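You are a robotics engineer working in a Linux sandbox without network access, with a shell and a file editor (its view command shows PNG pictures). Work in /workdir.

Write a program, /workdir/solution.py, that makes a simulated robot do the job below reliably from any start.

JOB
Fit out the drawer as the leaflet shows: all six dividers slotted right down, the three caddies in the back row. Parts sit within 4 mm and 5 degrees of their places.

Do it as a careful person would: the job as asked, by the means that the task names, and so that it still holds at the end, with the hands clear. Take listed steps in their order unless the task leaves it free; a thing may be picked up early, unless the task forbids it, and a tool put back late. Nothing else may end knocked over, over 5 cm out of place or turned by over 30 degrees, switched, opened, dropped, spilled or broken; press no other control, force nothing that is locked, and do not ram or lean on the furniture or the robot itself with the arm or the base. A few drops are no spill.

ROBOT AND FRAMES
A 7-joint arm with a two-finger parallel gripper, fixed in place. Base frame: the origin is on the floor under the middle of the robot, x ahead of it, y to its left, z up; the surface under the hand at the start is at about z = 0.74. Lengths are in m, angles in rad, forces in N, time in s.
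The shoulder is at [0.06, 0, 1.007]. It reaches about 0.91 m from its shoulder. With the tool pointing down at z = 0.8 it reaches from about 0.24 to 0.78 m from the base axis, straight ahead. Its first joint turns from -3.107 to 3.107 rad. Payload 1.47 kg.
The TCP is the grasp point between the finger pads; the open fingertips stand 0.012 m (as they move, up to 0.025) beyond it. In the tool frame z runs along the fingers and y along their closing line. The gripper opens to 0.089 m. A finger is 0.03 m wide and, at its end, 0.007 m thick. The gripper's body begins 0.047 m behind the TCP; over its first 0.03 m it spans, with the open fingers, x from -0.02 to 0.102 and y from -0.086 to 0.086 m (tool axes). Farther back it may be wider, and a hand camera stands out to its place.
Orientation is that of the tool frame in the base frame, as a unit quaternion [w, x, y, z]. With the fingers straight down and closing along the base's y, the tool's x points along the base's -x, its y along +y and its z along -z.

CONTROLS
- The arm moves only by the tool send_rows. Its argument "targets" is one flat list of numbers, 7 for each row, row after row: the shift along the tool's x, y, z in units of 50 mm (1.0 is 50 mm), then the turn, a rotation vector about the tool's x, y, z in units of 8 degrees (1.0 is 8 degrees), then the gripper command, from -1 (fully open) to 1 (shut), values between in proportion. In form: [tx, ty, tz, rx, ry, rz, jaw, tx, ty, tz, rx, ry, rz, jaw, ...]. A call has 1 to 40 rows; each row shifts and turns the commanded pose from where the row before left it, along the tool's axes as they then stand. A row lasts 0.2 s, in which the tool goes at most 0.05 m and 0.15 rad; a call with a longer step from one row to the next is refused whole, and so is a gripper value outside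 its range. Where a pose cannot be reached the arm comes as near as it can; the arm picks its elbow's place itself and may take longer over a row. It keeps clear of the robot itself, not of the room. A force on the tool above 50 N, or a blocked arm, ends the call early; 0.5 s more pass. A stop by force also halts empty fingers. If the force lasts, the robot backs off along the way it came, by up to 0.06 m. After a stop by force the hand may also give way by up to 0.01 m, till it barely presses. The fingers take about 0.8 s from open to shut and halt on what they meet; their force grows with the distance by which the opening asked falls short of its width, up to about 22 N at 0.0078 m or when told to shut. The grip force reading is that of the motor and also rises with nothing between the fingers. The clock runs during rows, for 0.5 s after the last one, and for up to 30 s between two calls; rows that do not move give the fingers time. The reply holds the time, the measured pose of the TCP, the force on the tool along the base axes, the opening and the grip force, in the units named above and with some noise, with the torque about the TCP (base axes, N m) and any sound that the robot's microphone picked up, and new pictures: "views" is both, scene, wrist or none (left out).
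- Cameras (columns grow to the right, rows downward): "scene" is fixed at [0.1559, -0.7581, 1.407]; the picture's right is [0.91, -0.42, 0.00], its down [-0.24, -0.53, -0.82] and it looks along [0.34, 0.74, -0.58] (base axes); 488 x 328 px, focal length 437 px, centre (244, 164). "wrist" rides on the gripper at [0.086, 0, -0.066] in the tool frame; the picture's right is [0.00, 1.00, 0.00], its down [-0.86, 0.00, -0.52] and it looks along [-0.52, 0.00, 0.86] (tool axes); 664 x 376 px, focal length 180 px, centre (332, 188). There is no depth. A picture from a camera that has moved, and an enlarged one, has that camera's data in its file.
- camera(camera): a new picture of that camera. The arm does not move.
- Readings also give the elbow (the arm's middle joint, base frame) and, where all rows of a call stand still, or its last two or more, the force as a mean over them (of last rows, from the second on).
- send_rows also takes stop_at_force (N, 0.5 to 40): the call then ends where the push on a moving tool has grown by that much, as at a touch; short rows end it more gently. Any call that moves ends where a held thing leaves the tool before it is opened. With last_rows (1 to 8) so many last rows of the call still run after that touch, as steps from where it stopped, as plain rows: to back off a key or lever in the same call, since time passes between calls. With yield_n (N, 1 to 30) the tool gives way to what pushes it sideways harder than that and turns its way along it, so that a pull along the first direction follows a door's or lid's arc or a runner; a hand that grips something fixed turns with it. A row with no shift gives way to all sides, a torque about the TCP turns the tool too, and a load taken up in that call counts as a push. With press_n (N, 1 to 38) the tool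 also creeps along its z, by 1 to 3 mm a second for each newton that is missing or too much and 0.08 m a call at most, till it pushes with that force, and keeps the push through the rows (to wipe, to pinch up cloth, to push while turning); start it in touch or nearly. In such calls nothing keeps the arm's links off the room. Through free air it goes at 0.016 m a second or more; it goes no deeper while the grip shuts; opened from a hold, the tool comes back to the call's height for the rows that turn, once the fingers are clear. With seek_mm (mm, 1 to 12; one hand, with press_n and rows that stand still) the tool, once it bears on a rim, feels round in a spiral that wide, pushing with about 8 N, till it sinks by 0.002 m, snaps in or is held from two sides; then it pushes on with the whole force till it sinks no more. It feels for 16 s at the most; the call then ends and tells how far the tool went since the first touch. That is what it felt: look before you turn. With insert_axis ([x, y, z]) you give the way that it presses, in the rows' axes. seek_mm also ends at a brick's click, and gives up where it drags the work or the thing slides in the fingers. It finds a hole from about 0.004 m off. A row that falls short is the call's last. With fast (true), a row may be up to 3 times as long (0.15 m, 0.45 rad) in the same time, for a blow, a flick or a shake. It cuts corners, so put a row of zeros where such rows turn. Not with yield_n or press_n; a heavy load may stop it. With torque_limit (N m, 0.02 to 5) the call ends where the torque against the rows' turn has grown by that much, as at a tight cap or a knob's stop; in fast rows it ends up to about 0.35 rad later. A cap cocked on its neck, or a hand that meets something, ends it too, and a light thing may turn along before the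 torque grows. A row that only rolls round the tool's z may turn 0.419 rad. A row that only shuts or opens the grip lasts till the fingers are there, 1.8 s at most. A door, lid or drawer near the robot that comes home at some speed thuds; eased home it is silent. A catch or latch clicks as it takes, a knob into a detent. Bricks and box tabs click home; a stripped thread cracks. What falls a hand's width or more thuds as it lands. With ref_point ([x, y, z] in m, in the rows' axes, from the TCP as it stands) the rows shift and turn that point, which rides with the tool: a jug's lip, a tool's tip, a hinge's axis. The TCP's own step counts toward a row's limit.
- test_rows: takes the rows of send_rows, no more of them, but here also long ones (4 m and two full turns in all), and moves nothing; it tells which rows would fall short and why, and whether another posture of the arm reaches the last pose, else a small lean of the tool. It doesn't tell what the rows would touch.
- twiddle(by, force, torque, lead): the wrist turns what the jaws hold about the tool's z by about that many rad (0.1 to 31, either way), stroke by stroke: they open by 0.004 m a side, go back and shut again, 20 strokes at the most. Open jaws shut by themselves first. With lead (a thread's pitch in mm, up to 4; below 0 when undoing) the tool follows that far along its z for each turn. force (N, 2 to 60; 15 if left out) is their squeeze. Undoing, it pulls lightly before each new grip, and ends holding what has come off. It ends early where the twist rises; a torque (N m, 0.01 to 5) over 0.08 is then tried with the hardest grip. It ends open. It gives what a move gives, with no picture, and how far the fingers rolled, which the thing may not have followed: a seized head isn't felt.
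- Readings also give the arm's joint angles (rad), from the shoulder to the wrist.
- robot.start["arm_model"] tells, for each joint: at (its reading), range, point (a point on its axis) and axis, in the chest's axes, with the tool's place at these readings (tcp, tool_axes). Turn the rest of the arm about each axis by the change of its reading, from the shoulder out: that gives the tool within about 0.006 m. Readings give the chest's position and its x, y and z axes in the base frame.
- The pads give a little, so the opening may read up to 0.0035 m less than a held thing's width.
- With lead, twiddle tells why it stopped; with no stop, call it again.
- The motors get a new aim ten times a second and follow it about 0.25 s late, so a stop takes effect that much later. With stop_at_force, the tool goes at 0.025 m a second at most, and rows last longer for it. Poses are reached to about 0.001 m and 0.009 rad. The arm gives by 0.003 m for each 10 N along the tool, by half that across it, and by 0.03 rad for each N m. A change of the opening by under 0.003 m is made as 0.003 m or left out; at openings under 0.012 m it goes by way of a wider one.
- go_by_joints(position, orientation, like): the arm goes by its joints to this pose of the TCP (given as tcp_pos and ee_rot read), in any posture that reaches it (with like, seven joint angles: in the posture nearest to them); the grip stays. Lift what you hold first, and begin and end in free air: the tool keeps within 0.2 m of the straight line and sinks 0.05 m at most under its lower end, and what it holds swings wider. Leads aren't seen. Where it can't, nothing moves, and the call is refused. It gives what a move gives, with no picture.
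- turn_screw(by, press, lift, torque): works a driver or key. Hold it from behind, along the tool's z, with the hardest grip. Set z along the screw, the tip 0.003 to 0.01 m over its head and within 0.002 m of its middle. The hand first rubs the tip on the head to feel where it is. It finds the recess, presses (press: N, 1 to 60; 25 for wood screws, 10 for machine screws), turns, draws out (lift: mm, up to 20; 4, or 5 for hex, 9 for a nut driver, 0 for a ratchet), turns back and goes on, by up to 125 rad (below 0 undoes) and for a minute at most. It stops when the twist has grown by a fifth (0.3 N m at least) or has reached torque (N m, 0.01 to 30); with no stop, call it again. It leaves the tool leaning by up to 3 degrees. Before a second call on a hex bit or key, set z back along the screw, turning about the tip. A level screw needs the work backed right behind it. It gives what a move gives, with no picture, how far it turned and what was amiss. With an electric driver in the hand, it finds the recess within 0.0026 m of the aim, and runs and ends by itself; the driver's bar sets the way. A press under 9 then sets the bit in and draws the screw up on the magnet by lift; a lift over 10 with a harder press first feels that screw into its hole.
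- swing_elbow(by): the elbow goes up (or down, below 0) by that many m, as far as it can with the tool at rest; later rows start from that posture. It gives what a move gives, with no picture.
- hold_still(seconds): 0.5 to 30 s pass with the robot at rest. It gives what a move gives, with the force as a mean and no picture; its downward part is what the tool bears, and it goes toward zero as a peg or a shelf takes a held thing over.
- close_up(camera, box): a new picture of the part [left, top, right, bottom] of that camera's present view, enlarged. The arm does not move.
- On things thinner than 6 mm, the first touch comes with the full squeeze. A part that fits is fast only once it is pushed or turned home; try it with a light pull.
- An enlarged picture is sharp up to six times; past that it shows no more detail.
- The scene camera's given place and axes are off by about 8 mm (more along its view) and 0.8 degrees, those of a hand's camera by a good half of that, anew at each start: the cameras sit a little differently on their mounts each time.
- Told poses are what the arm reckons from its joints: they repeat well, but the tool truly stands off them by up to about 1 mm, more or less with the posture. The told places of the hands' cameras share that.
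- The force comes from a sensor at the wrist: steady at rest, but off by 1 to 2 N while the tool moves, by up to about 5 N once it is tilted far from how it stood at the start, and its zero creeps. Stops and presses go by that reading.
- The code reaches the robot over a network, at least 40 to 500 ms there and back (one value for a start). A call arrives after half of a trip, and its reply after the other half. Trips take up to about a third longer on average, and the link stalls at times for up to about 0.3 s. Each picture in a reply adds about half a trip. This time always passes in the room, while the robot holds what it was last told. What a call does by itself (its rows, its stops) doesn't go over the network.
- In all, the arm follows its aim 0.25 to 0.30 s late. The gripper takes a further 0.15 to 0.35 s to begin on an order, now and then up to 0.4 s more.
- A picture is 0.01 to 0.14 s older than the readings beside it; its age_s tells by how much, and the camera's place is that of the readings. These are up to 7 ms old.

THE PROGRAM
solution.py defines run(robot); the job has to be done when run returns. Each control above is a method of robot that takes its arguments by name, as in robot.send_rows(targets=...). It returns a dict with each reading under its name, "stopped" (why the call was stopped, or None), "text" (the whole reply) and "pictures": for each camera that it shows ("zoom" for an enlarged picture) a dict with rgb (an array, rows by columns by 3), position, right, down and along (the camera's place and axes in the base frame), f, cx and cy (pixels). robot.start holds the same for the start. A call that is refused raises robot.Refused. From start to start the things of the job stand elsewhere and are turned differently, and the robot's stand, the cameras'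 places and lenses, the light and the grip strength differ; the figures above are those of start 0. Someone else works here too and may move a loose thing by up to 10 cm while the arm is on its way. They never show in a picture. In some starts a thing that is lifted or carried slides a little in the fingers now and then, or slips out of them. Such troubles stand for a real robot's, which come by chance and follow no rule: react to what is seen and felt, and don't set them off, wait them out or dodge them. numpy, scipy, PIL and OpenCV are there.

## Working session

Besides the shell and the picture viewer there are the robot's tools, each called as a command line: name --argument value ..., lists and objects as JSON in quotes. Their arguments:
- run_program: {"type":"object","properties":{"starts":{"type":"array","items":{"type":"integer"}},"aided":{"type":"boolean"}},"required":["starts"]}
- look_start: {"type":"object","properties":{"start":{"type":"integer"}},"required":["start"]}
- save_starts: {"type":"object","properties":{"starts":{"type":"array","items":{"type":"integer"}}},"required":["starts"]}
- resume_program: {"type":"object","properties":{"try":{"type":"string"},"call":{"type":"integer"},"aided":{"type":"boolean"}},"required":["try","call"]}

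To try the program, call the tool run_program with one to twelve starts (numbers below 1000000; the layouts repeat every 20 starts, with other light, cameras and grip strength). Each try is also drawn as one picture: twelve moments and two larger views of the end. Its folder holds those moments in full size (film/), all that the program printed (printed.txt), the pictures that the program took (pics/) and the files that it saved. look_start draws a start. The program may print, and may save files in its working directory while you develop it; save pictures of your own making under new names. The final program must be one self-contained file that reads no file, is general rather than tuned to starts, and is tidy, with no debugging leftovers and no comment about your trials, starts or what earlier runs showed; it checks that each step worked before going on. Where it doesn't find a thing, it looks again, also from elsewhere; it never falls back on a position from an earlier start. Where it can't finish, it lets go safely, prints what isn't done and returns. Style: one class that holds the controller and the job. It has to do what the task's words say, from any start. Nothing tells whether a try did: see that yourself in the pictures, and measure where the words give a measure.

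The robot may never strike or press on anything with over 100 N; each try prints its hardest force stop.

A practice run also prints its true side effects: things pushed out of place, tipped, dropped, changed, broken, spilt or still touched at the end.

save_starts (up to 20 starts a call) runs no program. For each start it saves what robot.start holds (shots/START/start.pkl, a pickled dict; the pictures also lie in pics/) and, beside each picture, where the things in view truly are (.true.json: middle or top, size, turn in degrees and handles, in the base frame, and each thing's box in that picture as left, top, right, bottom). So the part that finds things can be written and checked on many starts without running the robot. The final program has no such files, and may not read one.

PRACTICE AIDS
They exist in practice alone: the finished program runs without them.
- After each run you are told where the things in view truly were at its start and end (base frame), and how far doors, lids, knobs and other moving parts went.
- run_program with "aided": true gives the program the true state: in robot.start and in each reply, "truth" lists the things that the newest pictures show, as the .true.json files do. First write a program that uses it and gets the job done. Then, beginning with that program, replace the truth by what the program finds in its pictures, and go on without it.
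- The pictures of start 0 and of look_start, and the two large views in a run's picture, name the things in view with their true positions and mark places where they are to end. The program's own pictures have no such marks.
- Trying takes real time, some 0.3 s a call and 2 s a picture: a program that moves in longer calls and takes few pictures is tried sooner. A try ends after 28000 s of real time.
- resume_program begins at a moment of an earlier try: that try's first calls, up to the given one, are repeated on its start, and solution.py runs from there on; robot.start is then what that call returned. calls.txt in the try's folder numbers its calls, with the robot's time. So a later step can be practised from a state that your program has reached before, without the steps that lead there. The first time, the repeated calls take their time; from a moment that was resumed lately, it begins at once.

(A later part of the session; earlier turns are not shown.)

```bash
cd /workdir; sed -n 1,300p dev/job.py
```

```text
# ---------------------------------------------------------------- the job

CAMERA_IN_TOOL = pose((0.0863, 0, -0.066)) @ pose(turn=(0, -0.5439, 0)) @ pose(turn=(0, 0, np.pi / 2))
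PICTURE = np.array([664, 376])
OPEN = 0.018
CARRY = 0.11
REACH = 0.63
MAX_TILT = 61 * DEG
ATTEMPTS = 14
WOOD = np.array([-0.28, -0.28])
CALIBRATION_POSES = [(0, 0, 0.25, 0, 0), (0, 0.18, 0.22, 0, 15), (0, 0, 0.22, 70, 10), (-0.03, 0, 0.18, 0, 35),
                     (0, 0, 0.22, -70, 10), (0, -0.18, 0.22, 0, 15)]
LOOKOUTS = [(0, 0.235), (0, -0.235), (0, 0.33), (0, -0.33), (0.15, 0), (-0.15, 0)]

# Where a part can be left in between, in the drawer's frame: standing on a wall, or on two crossing dividers.
WALLS = [upright((0.02, 0.144, RIM)), upright((0.02, -0.144, RIM)), upright((0.124, 0, RIM), np.pi / 2),
         upright((-0.124, 0, RIM), np.pi / 2)]
CROSSING = upright((0, COLUMN, FLOOR + HEIGHT))

# Where a divider can lie flat on what is in the drawer before it, its top edge free towards the bed's y.
BEDS = {
    LONG.name: [upright((0.07, s * 0.09, RIM), np.pi / 2 + s * np.pi / 4) for s in (-1, 1)],
    FULL.name: [upright((s * 0.03, 0, RIM), s * np.pi / 2) for s in (-1, 1)],
    MIDDLE.name: [upright((0.01, 0, FLOOR + HEIGHT), np.pi / 2), upright((-0.07, 0, FLOOR + HEIGHT), -np.pi / 2)],
    SHORT.name: [upright((ROW / 2, 0.055, FLOOR + HEIGHT)), upright((ROW / 2, 0.039, FLOOR + HEIGHT), np.pi)],
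}


class Job:
    """The robot's controller and the job. A RuntimeError spoils one attempt; a LookupError ends the job."""

    def __init__(self, robot):
        self.robot = robot
        self.take(robot.start)
        self.aim = self.tool.copy()
        self.jaw = -1.0
        self.shoulder = np.array(robot.start["chest position"]) + robot.start["arm_model"]["point"][0]
        self.focal = robot.start["pictures"]["wrist"]["f"]
        self.mount = np.eye(4)
        self.drawer = None
        self.holders = []
        self.parts = [Record(shape=shape, pose=None, lost=True, stand=None, place=None, done=False, tint=WOOD, rests=[])
                      for shape, _ in STEPS]
        self.held = None

    # ------------------------------------------------------------ moving

    def take(self, reply):
        w, x, y, z = reply["ee_rot"]
        self.reply, self.tool = reply, pose(reply["tcp_pos"], Rotation.from_quat([x, y, z, w]).as_rotvec())

    def bearing(self, T):
        return np.arctan2(T[1, 3] - self.shoulder[1], T[0, 3] - self.shoulder[0])

    def wrist_angle(self, T):
        return wrap(heading_of(T) - self.bearing(T))

    def stretch(self, T):
        """How far the wrist is from the shoulder when the tool stands at T."""
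        offset = T[:3, 3] - 0.247 * T[:3, 2] - self.shoulder
        along = offset @ T[:3, 2]
        return np.hypot(along, np.linalg.norm(offset - along * T[:3, 2]) - 0.076)

    def path(self, goals, step=0.035, turn_step=0.12):
        """Poses through the goals. The tool turns the way that doesn't wind up the wrist."""
        poses = [goals[0]]
        for a, b in zip(goals, goals[1:]):
            turn = self.wrist_angle(b) - self.wrist_angle(a) + wrap(self.bearing(b) - self.bearing(a))
            rest, shift = untwist(inverse(upright((0, 0, 0), turn) @ a) @ b)[3:], b[:3, 3] - a[:3, 3]
            count = int(max(np.linalg.norm(shift) / step, (abs(turn) + np.linalg.norm(rest)) / turn_step)) + 1
            for k in np.arange(1, count + 1) / count:
                poses.append(upright((0, 0, 0), k * turn) @ a @ pose(turn=k * rest))
                poses[-1][:3, 3] = a[:3, 3] + k * shift
        return poses

    def rows(self, poses):
        units = [0.05] * 3 + [8 * DEG] * 3
        return [float(value) for a, b in zip(poses, poses[1:]) for value in (*untwist(inverse(a) @ b) / units, self.jaw)]

    def reachable(self, *goals):
        try:
            reply = self.robot.test_rows(targets=self.rows(self.path([self.aim, *goals], 0.25, 0.5)))
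        except self.robot.Refused:
            return False
        trace('    test_rows', reply['text'][:160].replace('\n', ' ')) #dbg
        return "every row is in reach" in reply["text"]

    def move(self, *goals, step=0.035, **options):
        """Goes through the goals; tells whether nothing stopped it."""
        poses = self.path([self.aim, *goals], step)
        for first in range(0, len(poses) - 1, 40):
            leg = poses[first:first + 41]
            self.take(self.robot.send_rows(targets=self.rows(leg), views="none", **options))
            self.aim = self.tool.copy() if self.reply["stopped"] else leg[-1]
            if self.reply["stopped"]:
                return False
        return True

    def travel(self, *goals, **options):
        """Goes through free air and makes sure that it got there."""
        arrived = self.move(*goals, **options)
        miss = untwist(inverse(self.aim) @ self.tool)
        if not arrived or np.abs(miss[:3]).max() > 4 * MM or np.abs(miss[3:]).max() > 0.04:
            self.aim = self.tool.copy()
            raise RuntimeError(self.reply["stopped"] or "the arm fell short")
        self.aim = self.aim @ twist(0.3 * miss)

    def route(self, start, end, load=None):
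        """The way from start to end on which the hand, and a part that it holds, pass over everything."""
        points = hand_points(OPEN)[::7]
        if load:
            points = np.r_[points, apply(load.pose, load.part.shape.edges[:, 0])]
        top = max(heights(thing.shape, thing.pose).max() for thing in self.things(load and load.part))
        hang = max(T[2, 3] - apply(T, points)[:, 2].min() for T in self.path([start, end], 1.0, 0.2))
        return [raised(T, max(top + (0.03 if load else 0.045) + hang - T[2, 3], 0)) for T in (start, end)] + [end]

    def go_over(self, T):
        self.travel(*self.route(self.aim, T, self.held))

    def go_by_joints(self, T):
        x, y, z, w = Rotation.from_matrix(T[:3, :3]).as_quat()
        like = [float(q) for q in (self.bearing(T), -0.2, 0, 2.0, 0, 1.3, -self.wrist_angle(T))]
        self.take(self.robot.go_by_joints(position=T[:3, 3].tolist(), orientation=[w, x, y, z], like=like))
        self.aim = self.tool.copy()

    def grip(self, opening):
        self.jaw = float(1 - 2 * opening / FULL_OPENING)
        self.take(self.robot.send_rows(targets=[0.0] * 6 + [self.jaw], views="none"))

    # ------------------------------------------------------------ looking

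    def view_of(self, picture, on_hand=True):
        axes = np.array([picture[key] for key in ("right", "down", "along")]).T
        told = pose(picture["position"], Rotation.from_matrix(axes).as_rotvec())
        tool = told @ inverse(CAMERA_IN_TOOL)
        return Record(image=cv2.GaussianBlur(picture["rgb"].astype(np.float32), (0, 0), 0.7), told=told, tool=tool,
                      camera=told @ self.mount if on_hand else told, focal=picture["f"],
                      centre=np.array([picture["cx"], picture["cy"]]) - 0.5,
                      bodies=[(hand_boxes(self.reply["opening"]), tool)] * on_hand)

    def look(self, box=None):
        if box is None:
            return self.view_of(self.robot.camera(camera="wrist")["pictures"]["wrist"])
        return self.view_of(self.robot.close_up(camera="wrist", box=[int(b) for b in box])["pictures"]["zoom"])

    def look_at(self, points):
        """An enlarged picture of the part of the view that the points take up."""
        wide = Record(camera=self.tool @ CAMERA_IN_TOOL @ self.mount, focal=self.focal, centre=PICTURE / 2)
        pixels = np.clip(project(wide, points)[0], 0, PICTURE)
        middle, half = (pixels.max(0) + pixels.min(0)) / 2, (pixels.max(0) - pixels.min(0)) / 2 + 12
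        half = PICTURE * np.clip((half / PICTURE).max(), 0.15, 0.5)
        middle = np.clip(middle, half, PICTURE - half)
        return self.look(np.r_[middle - half, middle + half])

    def go_to_see(self, eye, heading):
        """Puts the camera at eye, or as near to it as the reach allows."""
        inward = upright((0, 0, 0), self.bearing(pose(eye)))[:3, 0] * -0.01
        options = [(lean + 4 * k, hand_down(eye + k * inward, heading, lean * DEG) @ pose(-CAMERA_IN_TOOL[:3, 3]))
                   for k in range(25) for lean in range(15, 56, 5)]
        self.go_over(min(options, key=lambda option: option[0] + 1e5 * max(self.stretch(option[1]) - REACH, 0))[1])

    def views_round(self, spot):
        """Three pictures of the spot's surroundings, from different places."""
        frame, views = upright(spot, self.bearing(pose(spot))), []
        for x, y in ((-0.03, 0), (0.04, -0.08), (0.04, 0.08)):
            eye = apply(frame, np.array((x, y, 0.24)))
            self.go_to_see(eye, self.bearing(pose(eye)))
            views.append(self.look_at(apply(frame, np.array([(-0.14, 0, 0), (0.14, 0, 0), (0, -0.2, 0), (0, 0.2, 0)]))))
        return views

    def things(self, but=None):
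        """The drawer, the holders on its board and the parts whose places are known."""
        parts = [part for part in self.parts if part is not but and not part.lost]
        return [Record(shape=DRAWER, pose=self.drawer)] + self.holders + parts

    # ------------------------------------------------------------ finding the drawer and the parts

    def drawer_guesses(self):
        for name, picture in self.robot.start["pictures"].items():
            yield spot_drawer(self.view_of(picture, on_hand=name == "wrist"))
        height = self.robot.start["tcp_pos"][2]
        for bearing in np.array((0, 45, -45, 90, -90)) * DEG:
            self.go_by_joints(upright((0, 0, height), bearing) @ hand_down((0.4, 0, 0), 0, 30 * DEG))
            yield spot_drawer(self.look())

    def find_drawer(self):
        """Finds the drawer, and from six looks at it where the hand's camera truly sits."""
        for guess in self.drawer_guesses():
            if guess.support < 0.6:
                continue
            frame = upright((*guess.pose[:2, 3], TABLE_Z + BOARD), self.bearing(guess.pose))
            views, sightings = [], []
            for k, (x, y, z, turn, lean) in enumerate(CALIBRATION_POSES):
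                T = frame @ hand_down((x, y, z), turn * DEG, lean * DEG)
                if k:
                    self.move(T)
                else:
                    self.go_by_joints(T)
                view = self.look()
                seen = spot_drawer(view)
                if seen.support > 0.65 and np.linalg.norm(seen.pose[:3, 3] - frame[:3, 3]) < 0.08:
                    views.append(view)
                    sightings.append(seen)
                elif not k:
                    break
            if len(views) >= 4:
                mount, drawer, quality = solve_mount(views, sightings)
                trace('cal', len(views), round(quality, 2), untwist(mount) * 1000, untwist(drawer) * 1000) #dbg
                if quality > 0.7:
                    self.mount, self.drawer = mount, drawer
                    return
        raise LookupError("the drawer is nowhere to be seen")

    def follow_drawer(self, views):
        """Brings the drawer's pose up to date, for it is loose, and that of the parts in it."""
        bodies = bodies_of(self.things(self.held and self.held.part)[1:])
        guess = snap(views, DRAWER, self.drawer, bodies, {0: span(0.005, MM), 1: span(0.005, MM)}, np.eye(4))
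        seen = fit(views, DRAWER, guess, bodies, SLIDING)
        if seen.support < 0.6:
            guess = spot_drawer(views[0])
            seen = fit(views, DRAWER, self.level(guess.pose), [], SLIDING, (0.004, 0.002, MM)) if guess.support else guess
        trace('    drawer', untwist(inverse(self.drawer) @ seen.pose) * 1000, '%.2f %d' % (seen.support, seen.count)) #dbg
        if seen.support < 0.6:
            raise RuntimeError("the drawer can't be made out")
        self.drawer = self.level(seen.pose)
        for part in self.parts:
            if part.done:
                part.pose = self.drawer @ part.place

    def level(self, T):
        """The drawer's pose nearest to T that only slides it on its board."""
        offset = inverse(self.drawer) @ T
        return self.drawer @ upright((*offset[:2, 3], 0), yaw_of(offset))

    def lookouts(self):
        return [apply(self.drawer, np.array((x, y, HEIGHT))) for x, y in LOOKOUTS]

    def survey(self):
        """Looks all round the drawer until every part is found."""
        for spot in self.lookouts():
            missing = [part for part in self.parts if part.lost]
            if not missing:
                return
            views = self.views_round(spot)
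            found = find_standing(views, spot, [part.shape for part in missing], self.things(), self.drawer[2, 3])
            for seen in found:
                part = next(part for part in missing if part.lost and part.shape is seen.shape)
                part.pose, part.stand, part.lost = seen.pose, seen.pose, False
                part.tint = np.median(tints(views, part.shape, part.pose, bodies_of(found)), axis=0)
                if part.shape is not CADDY:
                    self.holders.append(Record(shape=holder_shape(part.shape), pose=part.pose))
                trace('found', seen.shape.name, untwist(inverse(self.drawer) @ seen.pose) * 1000, '%.2f' % seen.support, part.tint) #dbg

    def inspect(self, part):
        """Looks at the part from both sides, with the hand turned as it will grip; tells whether the part is there."""
        shape, views, plan, heading = part.shape, [], self.plan(part), yaw_of(part.pose)
        if plan:
            heading = heading_of(part.pose @ plan.grasp)
        elif np.cos(heading - self.bearing(part.pose)) < 0:
            heading += np.pi
        for side in (-1, 1):
            self.go_to_see(apply(upright(middle_of(part), heading), np.array((0.3 * shape.length, side * 0.05, 0.2))), heading)
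            views.append(self.look_at(apply(part.pose, shape.points)))
        others = self.things(part)
        grids = {0: span(0.005, MM), 1: span(0.005, MM), 2: span(0.004, MM)}
        guess = snap(views, shape, part.pose, bodies_of(others), grids, np.eye(4))
        seen = refine(views, shape, guess, others, FREE, flips(shape), doubt=0.8)
        trace('  inspect', untwist(inverse(part.pose) @ seen.pose) * 1000, '%.2f %d' % (seen.support, seen.count), 'at', untwist(inverse(self.drawer) @ seen.pose)[:3] * 1000, 'tilt', round(tilt_of(seen.pose) / DEG)) #dbg
        part.lost = seen.support < 0.65
        if not part.lost:
            part.pose = seen.pose
        return not part.lost

    def search(self, part):
        """Finds a part that fell or was moved: first round where it last was, then all round the drawer."""
        spots = self.lookouts()
        if part.pose is not None:
            last = np.r_[middle_of(part)[:2], self.drawer[2, 3] + HEIGHT / 2]
            spots = [last] + sorted(spots, key=lambda spot: np.linalg.norm(spot - last))
        for spot in spots:
            views = self.views_round(spot)
            self.follow_things(views)
            self.note = (part.shape.name, spot) #dbg
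            known = self.things()
            found = [seen for level in (0, FLOOR, -BOARD)
                     for seen in find_standing(views, spot, [part.shape], known, self.drawer[2, 3] + level)]
            found += find_fallen(views, spot, part, known)
            trace('  search', ['%.2f %d %.2f' % (f.support, f.merit, novelty(views, f)) for f in found][:5]) #dbg
            for seen in sorted(found, key=lambda seen: -novelty(views, seen))[:1]:
                part.pose = seen.pose
                if self.inspect(part):
                    return
        raise LookupError(f"the {part.shape.name} is nowhere to be seen")

    def follow_things(self, views):
        """Brings up to date the poses of the drawer and the loose parts, as far as the views show them."""
        with suppress(RuntimeError):
            self.follow_drawer(views)
```

```bash
cd /workdir; sed -n 300,590p dev/job.py; cat dev/tap.py
```

```text
            self.follow_drawer(views)
        for part in self.parts:
            if not part.lost and not part.done:
                seen = fit(views, part.shape, part.pose, bodies_of(self.things(part)), NUDGED, (3 * MM, 2 * MM, MM))
                if seen.support > 0.7 and seen.count > len(part.shape.points) / 2:
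                    part.pose = seen.pose

    # ------------------------------------------------------------ planning

    def clear(self, tool, opening, things, floor):
        """Whether the hand has room at that pose."""
        points = apply(tool, hand_points(opening))
        return points[:, 2].min() > floor and not inside(points, bodies_of(things), MM).any()

    def plan(self, part):
        """For a part that stands: the tool's pose on it and which way round it is to go in. None if there is no way."""
        shape, place, options, floor = part.shape, part.place, [], self.drawer[2, 3]
        if tilt_of(part.pose) > 15 * DEG:
            return None
        turns = [np.eye(4)] + [HALF_TURN] * (not shape.cut_end)
        for lean, side, along, turn in product((0, 10, 20, 30, 40, 45), turns, (0, 0.021, 0.03)[:1 + 2 * (shape is MIDDLE)], turns):
            grasp = side @ hand_down((along, 0, shape.height - shape.grip_depth), 0, lean * DEG)
            tools = part.pose @ grasp, self.drawer @ place @ turn @ grasp
            stretch = max(self.stretch(raised(T, height)) for T in tools for height in (0, CARRY))
            cost = lean + 1000 * along + 5000 * max(stretch - REACH, 0) + 3 * sum(self.wrist_angle(T) ** 2 for T in tools)
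            options.append((cost, grasp, place @ turn, tools))
        for cost, grasp, goal, (take, put) in sorted(options, key=lambda option: option[0]):
            if self.clear(take, OPEN, self.things(), floor) and self.clear(put, OPEN, self.things(part), floor):
                sys._getframe(1).f_code.co_name == 'do_step' and trace('  plan', shape.name, round(cost), untwist(grasp)[:3] * 1000, 'lean', round(np.arccos(-grasp[2, 2]) / DEG)) #dbg
                return Record(grasp=grasp, goal=goal)
        return None

    def resting_places(self, part):
        """Where a fallen part may be left, each with its cost: upright if possible, else ready to be turned again."""
        shape, places = part.shape, []
        if shape is CADDY:
            spots = [other.stand for other in self.parts if other.shape is CADDY and other.stand is not None]
            spots = [spot @ upright((0, 0, 0), k * np.pi / 2) for spot in spots + [self.drawer @ CROSSING] for k in range(4)]
            ways = [np.eye(4)] + [pose(turn=turn) @ pose((0, 0, -shape.rim / 2)) for turn in np.eye(3)[:2] * np.pi / 2]
            options = product(spots, ways)
        else:
            flat, turns = pose(turn=(-np.pi / 2, 0, 0)) @ pose((0, 0, -HEIGHT / 2)), (np.eye(4), HALF_TURN)
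            options = [(self.drawer @ wall, turn) for wall in WALLS for turn in turns]
            options += [(self.drawer @ bed, flat @ turn) for bed in BEDS[shape.name] for turn in turns]
        for spot, way in options:
            T = raised(spot @ way, spot[2, 3] - heights(shape, spot @ way).min())
            rest = Record(shape=shape, pose=T, cost=100 * tilt_of(T))
            rest.cost += 60 * sum(apart(shape, rest.pose, before) < 0.02 for before in part.rests)
            is_free = not inside(apply(raised(rest.pose, 2 * MM), shape.skin), bodies_of(self.things(part)), MM).any()
            if is_free and apart(shape, rest.pose, part.pose) > 0.02:
                places.append(rest)
        return places

    def has_way(self, tool, opening, part, things):
        """Whether a tilted hand can come to that pose and leave it, keeping off cloths and the leaflet behind the drawer."""
        body = apply(inverse(self.drawer) @ tool, hand_points(opening)[hand_points(opening)[:, 2] < -0.047])
        if (body[:, 2] < np.maximum(0.03, 2 * (body[:, 0] - 0.18))).any():
            return False
        floor, others = min(self.drawer[2, 3], heights(part.shape, part.pose).min()), [t for t in things if t is not part]
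        ways = [backed(tool, d) for d in (0, 0.015, 0.03, BACK)] + [raised(backed(tool, BACK), h) for h in (0.02, 0.05)]
        return (all(self.clear(T, opening, things, floor) for T in ways)
                and all(self.clear(raised(tool, h), opening, others, floor) for h in (0.01, 0.025, 0.05)))

    def plan_rescue(self, part):
        """A hold on a part that lies awkwardly, and where to leave it with that hold. None if there is no way."""
        holds, rests, options = holds_on(part.shape.pinches), self.resting_places(part), []
        takes = part.pose @ np.array([hold.approach for hold in holds])
        grasps, costs = np.array([hold.grasp for hold in holds]), np.array([hold.cost for hold in holds])
        for rest in rests:
            tilts = np.arccos(np.clip(-np.array([takes, rest.pose @ grasps])[..., 2, 2], -1, 1))
            totals = costs + rest.cost + 25 * (tilts ** 2).sum(0)
            options += [(totals[k], k, rest) for k in np.flatnonzero(tilts.max(0) < MAX_TILT)]
        can_take = lru_cache(None)(lambda k: self.has_way(takes[k], holds[k].opening, part, self.things()))
        refusals = 0
        for cost, k, rest in sorted(options, key=lambda option: option[0]):
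            hold, take, put = holds[k], takes[k], rest.pose @ holds[k].grasp
            if max(self.stretch(take), self.stretch(put)) > REACH or not can_take(k):
                continue
            if self.has_way(put, round(hold.width + 0.01, 3), rest, self.things(part) + [rest]):
                load = Record(part=part, pose=inverse(hold.grasp))
                if self.reachable(*self.route(self.aim, backed(take, BACK)), take, *self.route(take, put, load)):
                    trace('  rescue cost', round(cost), 'rest', rest.cost, untwist(inverse(self.drawer) @ rest.pose)[:3] * 1000, 'w', round(hold.width * 1000), 'open', hold.opening, 'tilts', [round(180 - tilt_of(T) / DEG) for T in (take, put)], 'tcp', hold.grasp[:3, 3] * 1000, 'z', hold.grasp[:3, 2]) #dbg
                    return hold, rest.pose
                refusals += 1
                if refusals > 60:
                    break
        return None

    # ------------------------------------------------------------ handling

    def take_hold(self, part, grasp, opening, *way):
        """Goes down the way gently and shuts the fingers on the part."""
        self.grip(opening)
        self.go_over(way[0])
        if not self.move(*way[1:], stop_at_force=6):
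            self.travel(way[-2], step=0.01)
            raise RuntimeError(f"the fingers met something on their way to the {part.shape.name}")
        self.grip(0)
        self.held = Record(part=part, origin=part.pose, rest=None, pose=inverse(grasp))
        if self.reply["opening"] < 0.003:
            raise RuntimeError(f"the fingers didn't shut on the {part.shape.name}")

    def pick_up(self, part, grasp):
        self.take_hold(part, grasp, OPEN, part.pose @ raised(grasp, BACK), part.pose @ grasp)
        self.held.pose = between_pads(inverse(self.tool) @ part.pose)
        view = self.look(self.grip_box())
        self.held.pose = settle_in_hand(view, part.shape, self.held.pose)
        self.held.seen = see_in_hand(view, part.shape, self.held.pose).pose
        self.travel(raised(self.aim, 0.02), step=0.01)
        self.travel(raised(self.aim, max(self.drawer[2, 3] + CARRY - heights(part.shape, self.held_pose()).min(), 0)))
        self.check_grip()

    def rescue(self, part, hold, rest):
        """Lifts a part that lies awkwardly, to be put down at rest."""
        take = part.pose @ hold.approach
        self.take_hold(part, hold.grasp, hold.opening, raised(backed(take, BACK), 0.02), backed(take, BACK), take)
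        trace('    shut', self.reply['opening'], self.reply['force']) #dbg
        self.held.rest = rest
        part.rests.append(rest)
        self.travel(raised(self.aim, 0.04), step=0.005)
        trace('    lifted', self.reply['opening'], self.reply['force']) #dbg
        self.look() #dbg

    def held_pose(self):
        return self.tool @ self.held.pose

    def grip_box(self):
        return (166, 0, 498, 188) if self.held.part.shape.length > 0.15 else (133, 30, 531, 255)

    def check_grip(self):
        """Makes sure that the part still sits in the fingers as it did."""
        shape = self.held.part.shape
        if self.reply["opening"] < 0.003:
            raise RuntimeError(f"the {shape.name} slipped out")
        view = self.look(self.grip_box())
        seen = see_in_hand(view, shape, self.held.seen)
        top = np.array([(x, 0, shape.height) for x in (0, min(shape.length / 2, 0.1) * np.sign(seen.pose[0, 0]))])
        slide = np.linalg.norm(apply(seen.pose, top) - apply(self.held.seen, top), axis=1).max()
        trace('    grip %.1f %.2f' % (slide * 1000, seen.support), self.true_held()) #dbg
        if slide > 0.0032 or seen.support < 0.65:
            raise RuntimeError(f"the {shape.name} slid in the fingers")
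        return view

    def true_held(self): #dbg
        L = [apply(inverse(self.held_pose()), np.array(t['centre'])) * 1000 for t in self.robot.truth or [] if t['name'].endswith(self.held.part.shape.name)] #dbg
        return min(L, key=np.linalg.norm) if L else '' #dbg

    def insert(self, goal):
        """Lowers the held part into its place. A divider goes in one end first and feels for the groove's bottom."""
        part = self.held.part
        half, deep = part.shape.length / 2, RIM - FLOOR
        tilt, lead = (0, 0) if part.shape is CADDY else (0.031, 0.0017)
        wiggle = [(k / 10, (0.0006 + 0.006 * half) * (-1) ** k * (k < 10)) for k in range(1, 11)]

        def at(depth, along, tilt=0.0, aside=0.0, yaw=0.0):
            end = pose((along - half, aside, deep - depth), (0, -tilt, yaw))
            return self.drawer @ goal @ end @ pose((half, 0, 0)) @ inverse(self.held.pose)

        def offset(x):
            return apply(inverse(self.drawer @ goal) @ self.held_pose(), np.array((x, 0, 0))) - (x, 0, 0)

        for shift in np.array((0, -1.3, 1.3)) * MM * np.copysign(1, goal[0, 0]):
            for height in (CARRY - RIM, 0.008):
                self.travel(at(-height, lead + shift, tilt))
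                close = self.check_grip()
                self.follow_drawer([self.look(), close])
            self.travel(at(-0.003, lead + shift, tilt))
            self.report(goal, 'above') #dbg
            first_end = [at(0.007 * t - 0.003, lead + shift, tilt, aside=swing) for t, swing in wiggle]
            entered, along = self.move(*first_end, step=MM, stop_at_force=6), shift - lead
            if entered and lead and not self.move(at(0.004, along, tilt), step=0.0004, stop_at_force=3):
                along = offset(-half)[0] + 0.4 * MM
            self.report(goal, 'pushed') #dbg
            other_end = [at(0.004, along, tilt * (1 - t), yaw=swing / (2 * half)) for t, swing in wiggle if tilt]
            if entered and self.move(*other_end, at(0.01, along), step=0.0006, stop_at_force=6):
                self.report(goal, 'entered') #dbg
                self.check_grip()
                for limit in (8, 16):
                    if offset(0)[2] > 0.0015:
                        self.move(at(deep + 0.003, 0.7 * along), step=0.005, stop_at_force=limit)
                        self.report(goal, 'down') #dbg
                if offset(0)[2] < 0.008:
                    return self.let_go(self.drawer @ goal)
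            self.report(goal, 'failed') #dbg
            trace('! entry failed', part.shape.name, self.reply['time'], round(offset(0)[2] * 1000)) #dbg
            self.travel(raised(self.aim, deep + 0.015 - offset(0)[2]), step=0.01)
            self.check_grip()
        raise RuntimeError(f"the {part.shape.name} doesn't go in")

    def report(self, goal, tag): #dbg
        half = self.held.part.shape.length / 2 #dbg
        P = inverse(self.drawer @ goal) @ self.held_pose(); R = (self.drawer @ goal)[:3, :3] #dbg
        ends = apply(P, np.array([(-half, 0, 0), (half, 0, 0)])) - [(-half, 0, 0), (half, 0, 0)] #dbg
        trace('    %-8s' % tag, 'A', ends[0] * 1000, 'B', ends[1] * 1000, 'F', np.array(self.reply['force']) @ R, 'T', np.array(self.reply['wrist_torque']) @ R) #dbg

    def state(self): #dbg
        return dict(note=getattr(self, 'note', None), held=self.held and (self.held.part.shape.name, self.held.pose), parts=[(p.shape.name, None if p.lost else p.pose) for p in self.parts], tool=self.tool) #dbg

    def let_go(self, where):
        self.grip(min(self.reply["opening"] + 0.012, FULL_OPENING))
        self.held.part.pose, self.held = where, None
        self.travel(backed(self.aim, BACK), step=0.015)

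    def parking_place(self):
        """Where to stand a part that has slid in the fingers: where it came from, or else on a wall of the drawer."""
        held, now = self.held, self.held_pose()
        if apart(held.part.shape, raised(held.origin, now[2, 3] - held.origin[2, 3]), now) < 0.02:
            return held.origin
        spots = [rest.pose for rest in self.resting_places(held.part) if tilt_of(rest.pose) < 0.1] + [held.origin] * (held.part.shape is CADDY)
        return min(spots, default=held.origin,
                   key=lambda T: apart(held.part.shape, T, now) + 50 * max(self.stretch(T @ inverse(held.pose)) - REACH, 0))

    def put_down(self):
        """Leaves the hand empty."""
        if self.held and self.reply["opening"] < 0.003:
            self.held.part.pose, self.held.part.lost, self.held = self.held_pose(), True, None
        if self.held:
            spot = self.parking_place() if self.held.rest is None else self.held.rest
            tool, self.held.rest = spot @ inverse(self.held.pose), None
            self.go_over(raised(tool, BACK))
            self.move(raised(tool, -0.012), step=0.005, stop_at_force=8)
            trace('    set down', untwist(inverse(spot) @ self.held_pose())[:3] * 1000, self.reply['opening'], self.reply['force']) #dbg
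            self.let_go(spot)
        if abs(self.reply["opening"] - OPEN) > 0.004:
            self.grip(OPEN)

    # ------------------------------------------------------------ the steps

    def is_home(self, part):
        """Whether the part is down in its place. The grooves hide a divider's ends, and also keep them right."""
        corners = part.shape.edges[:, 0]
        gaps = [np.abs(apply(inverse(self.drawer @ part.place @ twin) @ part.pose, corners) - corners).max(0)
                for twin in [np.eye(4)] + [HALF_TURN] * (not part.shape.cut_end)]
        trace('  home?', min(gaps, key=np.max) * 1000) #dbg
        return any((gap < (0.006, 0.0035, 0.0025)).all() for gap in gaps)

    def do_step(self, shape, place):
        """Puts the nearest spare part of that shape in its place, and sees that it is there."""
        part = min((part for part in self.parts if part.shape is shape and not part.done),
                   key=lambda part: np.inf if part.pose is None else np.linalg.norm(middle_of(part) - (self.drawer @ place)[:3, 3]))
        part.place = place
        reason = "it keeps slipping"
        for _ in range(ATTEMPTS):
            try:
                self.put_down()
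                if part.lost or not self.inspect(part):
                    self.search(part)
                if self.is_home(part):
                    part.done, part.pose = True, self.drawer @ place
                    return
                if plan := self.plan(part):
                    self.pick_up(part, plan.grasp)
                    self.insert(plan.goal)
                elif plan := self.plan_rescue(part):
                    self.rescue(part, *plan)
                else:
                    raise LookupError(f"the fingers can't get at the {shape.name}")
            except (RuntimeError, self.robot.Refused) as trouble:
                reason = trouble
                trace('! trouble', self.reply['time'], shape.name, str(trouble)[:80]) #dbg
        raise LookupError(f"the {shape.name} could not be put in: {reason}")

    def withdraw(self):
        """Leaves what the hand holds on something firm and lifts the hand clear."""
        with suppress(RuntimeError, self.robot.Refused):
            self.put_down()
        with suppress(RuntimeError, self.robot.Refused):
            if self.held:
                self.move(raised(self.aim, -0.2), stop_at_force=5)
                self.let_go(self.held_pose())
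            self.move(raised(self.aim, max(TABLE_Z + 0.2 - self.aim[2, 3], 0)))

    def run(self):
        done = 0
        try:
            self.find_drawer()
            self.grip(OPEN)
            with suppress(RuntimeError):
                self.survey()
            for shape, place in STEPS:
                self.do_step(shape, place)
                done += 1
            print("All six dividers and three caddies are in their places.")
        except (LookupError, self.robot.Refused) as trouble:
            self.withdraw()
            print(f"Stopped: {trouble}. Not put in: {', '.join(shape.name for shape, _ in STEPS[done:])}.")


# ---- development wrapper
import inspect, pickle, sys, time, traceback
np.set_printoptions(precision=2, suppress=True, linewidth=200)
TRACE = open('trace.txt', 'w')


def trace(*a):
    print(*a, file=TRACE, flush=True)
    if str(a[0]).startswith('!'): print(*a)


class Tap:
    def __init__(s, robot):
        s.robot, s.start, s.Refused, s.log, s.job, s.calls = robot, robot.start, robot.Refused, [], None, 0
        s.truth = None

    def __getattr__(s, name):
        def call(**k):
            r = getattr(s.robot, name)(**k)
            s.calls += 1
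            if r.get('pictures'): s.truth = r.get('truth')
            j = s.job
            tag = '/'.join([f.function for f in inspect.stack(0)[1:8] if f.function not in ('call', 'run', '<module>', 'look', '<listcomp>', '<genexpr>')][::-1])
            if r.get('stopped') or 'heard' in r['text']:
                trace('   stop', s.calls, r.get('time'), tag, r.get('stopped', '') and r['stopped'][:60], [l for l in r['text'].split('\n') if 'heard' in l])
            for cam, p in (r.get('pictures') or {}).items():
                extra = getattr(j, 'state', lambda: {})()
                e = dict(p, tag=tag, cam=cam, call=s.calls, time=r.get('time'), opening=j.reply['opening'], mount=j.mount, drawer=getattr(j, 'drawer', None), truth=r.get('truth'), **extra)
                e['jpg'] = cv2.imencode('.png', e.pop('rgb'))[1]
                s.log.append(e)
            return r
        return call


def MAIN(job):
    job.run()


def run(robot):
    tap = Tap(robot)
    tap.job = Job(tap)
    t0 = time.process_time()
    try:
        MAIN(tap.job)
    except Exception:
        trace('! CRASH', traceback.format_exc()[-900:])
    finally:
        pickle.dump(tap.log, open('log.pkl', 'wb'))
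        trace('! end: calls', tap.calls, 'pics', len(tap.log), 'time', tap.job.reply.get('time'), 'cpu', int(time.process_time() - t0))
```

```bash
cd /workdir; cat runs/026_start21/trace.txt | cut -c1-200 | head -150
```

```text
cal 6 0.96 [-2.02 -0.64  0.62 -0.12  1.05 -1.39] [465.69 330.99 749.54   0.31  -1.29 784.48]
found long divider [ -12.24  267.08    0.27    1.76   -0.1  3141.  ] 0.89 [-0.25 -0.27]
found long divider [ -12.16  226.97    0.28   -0.03    3.96 3141.28] 0.92 [-0.22 -0.24]
found full-width divider [ -12.11  187.13    0.48    0.66    3.11 3140.39] 0.90 [-0.37 -0.32]
found caddy [ -12.28 -284.14    0.16   -0.18    2.1  1569.52] 0.92 [-0.34 -0.45]
found caddy [  104.04  -284.25     0.08    -0.36    -2.98 -1570.66] 0.88 [-0.34 -0.44]
found caddy [-128.65 -284.19    0.04    1.19    3.14 1572.22] 0.86 [-0.34 -0.43]
found middle divider [ -12.35 -190.26    0.45   -2.66    1.08    0.78] 0.94 [-0.35 -0.3 ]
found short divider [  62.54 -225.26    0.34   -3.12    1.81   -0.39] 0.90 [-0.35 -0.3 ]
found short divider [ -87.33 -225.18    0.35   -2.18    1.45    1.84] 0.83 [-0.34 -0.31]
  inspect [-0.08 -0.29 -0.56 -3.02  0.76 -0.1 ] 0.95 316 at [-12.08 227.26  -0.27] tilt 0
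  home? [ 12.12 180.31   6.37]
  plan long divider 0 [ 0.   0.  44.5] lean 0
    grip 0.0 1.00 [-0.45 -0.37 28.1 ]
    grip 1.0 0.88 [ 0.08  0.76 28.07]
    drawer [-0.05 -0.08 -0.03 -0.76 -0.3   0.01] 0.95 601
    grip 1.3 1.00 [ 0.02 -0.88 27.47]
    drawer [ 0.03  0.26  0.01 -0.71 -0.44  0.04] 0.92 394
    above    A [ 1.8  0.6 62.4] B [ 1.68  0.49 70.03] F [ 0.14  0.14 -0.4 ] T [-0.01  0.03 -0.  ]
   stop 46 88.6 MAIN/do_step/insert/move stopped in row 8: the force on the tool changed by as much a []
    pushed   A [ 0.82  0.51 56.7 ] B [ 0.7   0.86 64.33] F [ 0.64  0.07 -0.5 ] T [-0.06  0.01  0.03]
   stop 47 96.7 MAIN/do_step/insert/move stopped in row 37: the force on the tool changed by as much  []
    failed   A [ 0.58  0.21 55.06] B [ 0.57 -0.98 55.48] F [ 0.28 -0.14 -0.4 ] T [-0.04  0.01  0.09]
! entry failed long divider 96.7 55
    grip 1.2 0.91 [ 0.21  0.25 28.1 ]
    grip 0.6 0.94 [-0.29 -0.75 28.18]
    drawer [ 0.18 -0.13 -0.02 -0.79 -0.43 -0.12] 0.95 603
    grip 1.3 1.00 [ 0.43 -0.2  27.36]
    drawer [-0.17 -0.13 -0.11 -0.18 -0.55 -0.12] 0.90 387
    above    A [ 2.07 -0.25 63.32] B [ 1.99  0.79 69.69] F [ 0.    0.14 -0.7 ] T [-0.03 -0.   -0.  ]
    pushed   A [ 0.63 -0.17 56.98] B [ 0.52  0.43 64.24] F [ 2.4   0.14 -0.3 ] T [-0.03 -0.06  0.01]
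   stop 59 116.7 MAIN/do_step/insert/move stopped in row 32: the force on the tool changed by as much  []
    failed   A [ 0.61  0.1  56.53] B [ 0.61 -1.03 57.41] F [ 3.54 -0.14  0.  ] T [-0.02 -0.06  0.04]
! entry failed long divider 116.7 57
    grip 1.2 0.94 [-0.18  0.24 28.5 ]
    grip 1.4 0.94 [-0.76 -0.2  27.99]
    drawer [ 0.37  0.19  0.22 -0.59 -0.37 -0.55] 0.95 594
    grip 1.2 1.00 [ 0.14 -0.18 28.27]
    drawer [-0.06  0.07 -0.05 -0.76 -0.67  0.52] 0.93 480
    above    A [-0.31 -0.37 63.61] B [-0.42  0.68 70.61] F [ 0.14  0.28 -0.9 ] T [-0.05  0.02  0.01]
   stop 69 127.9 MAIN/do_step/insert/move stopped in row 28: the force on the tool changed by as much  []
    pushed   A [ 0.7  -1.41 58.52] B [ 0.62 -0.36 64.88] F [ 0.71  0.   -0.1 ] T [-0.04  0.04  0.03]
    failed   A [ 0.7  -1.41 58.52] B [ 0.62 -0.36 64.88] F [ 0.71  0.   -0.1 ] T [-0.04  0.04  0.03]
! entry failed long divider 127.9 62
    grip 1.1 0.91 [-0.1  -0.71 27.97]
! trouble 128.9 long divider the long divider doesn't go in
   stop 73 133.8 MAIN/do_step/put_down/move stopped in row 12: the force on the tool changed by as much  []
    set down [-0.79 -0.64 -0.5 ] 0.0061 [-0.1, -0.8, 1.9]
  inspect [-1.58  0.91 -0.49  1.24  0.8  -2.92] 0.95 258 at [ 21.58 143.09  65.66] tilt 0
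  home? [21.59 96.51 59.76]
  plan long divider 0 [ 0.   0.  44.5] lean 0
    grip 0.4 1.00 [-0.1  -0.63 27.5 ]
    grip 0.9 1.00 [-0.03  0.78 27.57]
    drawer [ 0.11 -0.35 -0.1   0.51 -0.09 -0.77] 0.96 602
    grip 1.0 1.00 [-0.2  -0.51 27.97]
    drawer [-0.26  0.03 -0.07  0.26 -0.61  0.37] 0.93 396
    above    A [ 1.89  0.82 62.86] B [ 1.73  0.5  71.59] F [-0.14  0.28 -0.8 ] T [-0.05 -0.02  0.01]
   stop 96 160.8 MAIN/do_step/insert/move stopped in row 6: the force on the tool changed by as much a []
    pushed   A [ 0.92  0.77 56.87] B [ 0.79  0.45 64.96] F [ 0.71  0.43 -0.5 ] T [-0.08  0.01  0.03]
    entered  A [ 0.47  0.19 51.06] B [ 0.47 -0.31 49.88] F [3.18 0.78 0.3 ] T [-0.04 -0.02  0.07]
    grip 0.6 0.94 [-0.01 -0.03 28.  ]
    down     A [ 0.48  0.43 -0.17] B [ 0.48 -0.08 -0.89] F [4.52 0.57 2.81] T [-0.07  0.23  0.04]
  inspect [-0.9  -0.43  0.12 -1.83  1.94 -2.23] 0.95 285 at [ 0.9  47.43  6.12] tilt 0
  home? [0.91 0.7  0.36]
  inspect [-0.18 -0.04 -0.16  0.54  3.04  0.41] 0.96 319 at [-12.37 267.24   0.1 ] tilt 0
  home? [ 12.48 314.32   6.13]
  plan long divider 1 [ 0.   0.  44.5] lean 0
    grip 0.2 1.00 [ 0.04 -0.83 27.86]
    grip 1.5 1.00 [-0.21  0.02 27.45]
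    drawer [ 0.14  0.11 -0.29 -0.33 -0.36  0.3 ] 0.94 564
    grip 1.3 0.97 [-0.02 -0.11 26.94]
    drawer [ 0.2  -0.   -0.06 -0.72 -0.21 -0.31] 0.88 368
    above    A [ 2.37  0.05 62.87] B [ 2.24  0.46 70.77] F [ 0.14  0.42 -0.6 ] T [-0.06  0.01 -0.  ]
   stop 126 207.9 MAIN/do_step/insert/move stopped in row 6: the force on the tool changed by as much a []
    pushed   A [ 0.82  0.32 56.76] B [ 0.69  0.74 64.67] F [ 0.78  0.35 -0.6 ] T [-0.06  0.05  0.02]
   stop 127 215.2 MAIN/do_step/insert/move stopped in row 33: the force on the tool changed by as much  []
    failed   A [ 0.62  0.83 56.75] B [ 0.61 -0.74 56.02] F [ 1.13  0.57 -0.5 ] T [-0.05 -0.06  0.02]
! entry failed long divider 215.2 56
    grip 1.6 0.97 [ 0.06 -0.55 27.07]
    grip 1.6 0.91 [-0.34 -0.9  28.05]
    drawer [ 0.28 -0.25  0.02 -0.41 -0.63  0.52] 0.92 562
    grip 1.7 0.97 [ 0.71 -0.56 26.62]
    drawer [-0.33  0.22 -0.05 -0.42 -0.53 -0.56] 0.89 371
    above    A [ 2.09 -0.22 63.28] B [ 1.98 -0.69 70.75] F [-0.    0.57 -0.3 ] T [-0.08 -0.    0.01]
   stop 138 228.5 MAIN/do_step/insert/move stopped in row 9: the force on the tool changed by as much a []
    pushed   A [ 0.53  0.73 56.9 ] B [ 0.43  0.26 63.92] F [ 0.78  0.5  -0.4 ] T [-0.08  0.04  0.01]
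   stop 139 235.6 MAIN/do_step/insert/move stopped in row 32: the force on the tool changed by as much  []
    failed   A [ 0.37 -0.24 55.91] B [ 0.37  0.17 56.46] F [ 0.92  0.5  -0.8 ] T [-0.08 -0.04  0.01]
! entry failed long divider 235.6 56
    grip 1.5 0.94 [ 0.69 -0.56 26.77]
    grip 1.7 0.94 [-0.32 -1.31 27.15]
    drawer [ 0.24 -0.14  0.03 -0.38 -0.33  0.14] 0.95 567
    grip 1.6 0.97 [ 0.66 -0.98 27.13]
    drawer [-0.13  0.18 -0.09 -0.87 -0.54  0.48] 0.90 429
    above    A [-0.02 -0.08 63.31] B [-0.13  0.19 70.51] F [ 0.07  0.35 -0.6 ] T [-0.04  0.02  0.01]
   stop 150 248.0 MAIN/do_step/insert/move stopped in row 5: the force on the tool changed by as much a []
    pushed   A [ 0.48 -0.71 57.31] B [ 0.38 -0.45 64.51] F [ 0.85  0.57 -0.4 ] T [-0.08  0.01  0.01]
   stop 151 256.5 MAIN/do_step/insert/move stopped in row 39: the force on the tool changed by as much  []
    failed   A [ 0.37  0.2  52.08] B [ 0.37  0.01 51.89] F [ 0.5   0.35 -0.5 ] T [-0.06 -0.04  0.01]
! entry failed long divider 256.5 52
    grip 1.5 0.94 [ 0.55 -1.01 27.66]
! trouble 257.7 long divider the long divider doesn't go in
   stop 155 262.5 MAIN/do_step/put_down/move stopped in row 12: the force on the tool changed by as much  []
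    set down [-0.78  0.57  0.18] 0.0061 [0.4, -0.1, 0.0]
  inspect [-1.67  0.41  0.26  0.7  -0.91 -0.8 ] 0.96 333 at [  21.67 -144.41   66.42] tilt 0
  home? [21.72 97.5  60.53]
  plan long divider 0 [ 0.   0.  44.5] lean 0
    grip 0.2 0.51 [-0.35 -1.02 10.16]
! trouble 277.3 long divider the long divider slid in the fingers
   stop 171 280.9 MAIN/do_step/put_down/move stopped in row 9: the force on the tool changed by as much a []
    set down [-0.53  0.41 17.82] 0.0061 [0.0, -0.7, 0.5]
  inspect [-1.19  0.32 -0.01  0.99  0.32 -2.74] 0.95 328 at [  22.85 -144.73   66.41] tilt 0
  home? [22.9  98.16 60.48]
  plan long divider 0 [ 0.   0.  44.5] lean 0
    grip 0.7 0.19 [-0.46 -0.78  6.99]
! trouble 295.9 long divider the long divider slid in the fingers
   stop 187 299.5 MAIN/do_step/put_down/move stopped in row 8: the force on the tool changed by as much a []
    set down [-0.45  0.24 20.8 ] 0.0061 [0.1, -0.5, 0.7]
  inspect [-1.51  0.41 -0.13 -1.73 -0.21 -1.1 ] 0.94 326 at [  24.36 -145.15   66.27] tilt 0
  home? [24.42 98.71 60.37]
  plan long divider 0 [ 0.   0.  44.5] lean 0
    grip 0.4 0.94 [-0.45  0.1  27.22]
    grip 1.3 1.00 [-0.51 -0.84 28.19]
    drawer [ 0.22 -0.06 -0.05 -0.19 -0.3  -0.21] 0.94 561
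    grip 1.1 0.97 [ 0.2  -0.36 27.57]
    drawer [-0.07  0.04 -0.05 -0.23 -0.35 -0.32] 0.89 373
    above    A [ 1.61  0.22 63.06] B [ 1.48 -0.63 70.91] F [-0.21  0.49 -0.5 ] T [-0.07 -0.04  0.01]
   stop 210 326.6 MAIN/do_step/insert/move stopped in row 6: the force on the tool changed by as much a []
    pushed   A [ 0.84  0.57 56.76] B [ 0.71 -0.28 64.61] F [0.35 0.21 0.  ] T [-0.09 -0.01  0.04]
    entered  A [ 0.42 -0.52 50.97] B [ 0.42  0.15 51.09] F [ 3.11 -0.28  1.1 ] T [-0.07 -0.01 -0.09]
    grip 0.8 0.94 [ 0.6  -0.51 27.42]
    down     A [ 0.56 -0.04 -0.13] B [ 0.56  0.64 -0.01] F [3.67 0.29 6.1 ] T [-0.09 -0.25 -0.05]
  inspect [-0.59  0.11  0.09 -0.73  1.11  0.97] 0.93 283 at [  0.59 -47.11   6.09] tilt 0
  home? [0.59 0.27 0.23]
  inspect [-0.05 -0.11 -0.51 -1.28  1.61  0.85] 0.99 292 at [-12.87 187.27  -0.03] tilt 0
  home? [331.67 215.34   6.2 ]
  plan full-width divider 7 [ 0.   0.  44.5] lean 0
    grip 0.8 1.00 [ 1.46 -0.84 27.65]
   stop 232 359.3 MAIN/do_step/insert/travel/move stopped in row 5: the held thing left the tool; the commande []
! trouble 359.3 full-width divider stopped in row 5: the held thing left the tool; the commanded pose is now the me
    drawer [-0.15  0.03 -0.25 -1.03 -0.1   0.55] 0.89 679
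  search ['0.86 378 0.82', '0.68 149 0.61', '0.86 378 0.82', '0.67 102 0.38', '0.86 379 0.82']
  inspect [-0.03  0.35 -0.5  -0.18 -0.39  0.85] 0.78 216 at [ -6.47 199.26  32.69] tilt 122
  home? [342.1  208.92  61.95]
! end: calls 244 pics 89 time 388.8 cpu 47
```

```bash
cd /workdir; for r in 019 023 026; do echo == $r; for d in runs/${r}_*; do echo -n "$(basename $d): "; grep -h '^! entry failed' $d/trace.txt | awk '{printf "%s(%s) ", $4, $NF}'; echo -n " | "; grep -h '^! trouble' $d/trace.txt | cut -c11- | awk '{printf "%s:%s..%s ", $2,$(NF-1),$NF}' | cut -c1-150; echo; done; done
```

```text
== 019
019_start11:  | 
019_start12:  | 
019_start13:  | 
019_start15: long(59) long(56) long(55) long(59) long(59) long(56)  | long:go..in long:go..in 

019_start16: long(59) long(59) long(54)  | long:go..in 

019_start17:  | 
019_start18:  | long:the..fingers long:the..fingers long:the..fingers long:the..fingers long:the..fingers long:the..fingers long:the..fingers long:the..fingers 

019_start19:  | 
019_start2: long(60) long(59) long(59)  | long:go..in 

019_start5:  | 
019_start7:  | 
019_start8:  | 
== 023
023_start20: caddy(59) caddy(58) caddy(58)  | caddy:go..in 

023_start21: full-width(57) full-width(57) full-width(35) short(24) short(23) short(22) caddy(58) caddy(56) caddy(57) caddy(57) caddy(57) caddy(57)  | full-width:the..fingers short:go..in caddy:the..fingers caddy:the..fingers caddy:go..in caddy:go..in caddy:the..fingers 

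023_start22:  | middle:the..fingers short:the..me 

023_start23: short(56)  | 
023_start24: full-width(61) full-width(39) full-width(39) full-width(61) full-width(61) full-width(38) full-width(64) full-width(64)  | full-width:the..fingers full-width:the..fingers full-width:the..fingers full-width:the..fingers full-width:the..fingers 

023_start25: short(18) short(18) short(18)  | short:the..fingers short:go..in caddy:the..fingers 

023_start26:  | 
023_start27: short(23) short(22) short(21) short(24) short(22) short(21)  | full-width:the..fingers short:go..in short:go..in caddy:the..me 

023_start28: caddy(58) caddy(58) caddy(58)  | caddy:go..in 

023_start29: long(54) long(57) long(53) long(53) caddy(58) caddy(58) caddy(58) caddy(58)  | long:the..fingers caddy:go..in 

023_start30: short(22) short(21) caddy(57) caddy(57)  | full-width:the..fingers short:the..fingers caddy:the..fingers 

023_start31:  | full-width:the..fingers full-width:the..fingers 

== 026
026_start21: long(55) long(57) long(62) long(56) long(56) long(52)  | long:go..in long:go..in long:the..fingers long:the..fingers full-width:the..me 

026_start24: caddy(59) caddy(59) caddy(57) caddy(59) caddy(59) caddy(58) caddy(59) caddy(58) caddy(61) caddy(61) caddy(61) caddy(58) caddy(58) caddy(58) caddy(58) caddy(58) caddy(58)  | caddy:the..me caddy:the..me caddy:the..fingers caddy:the..fingers caddy:go..in caddy:go..in caddy:go..in caddy:go..in caddy:go..in caddy:the..fingers 

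026_start29:  | 
026_start30: long(54)  | 
```

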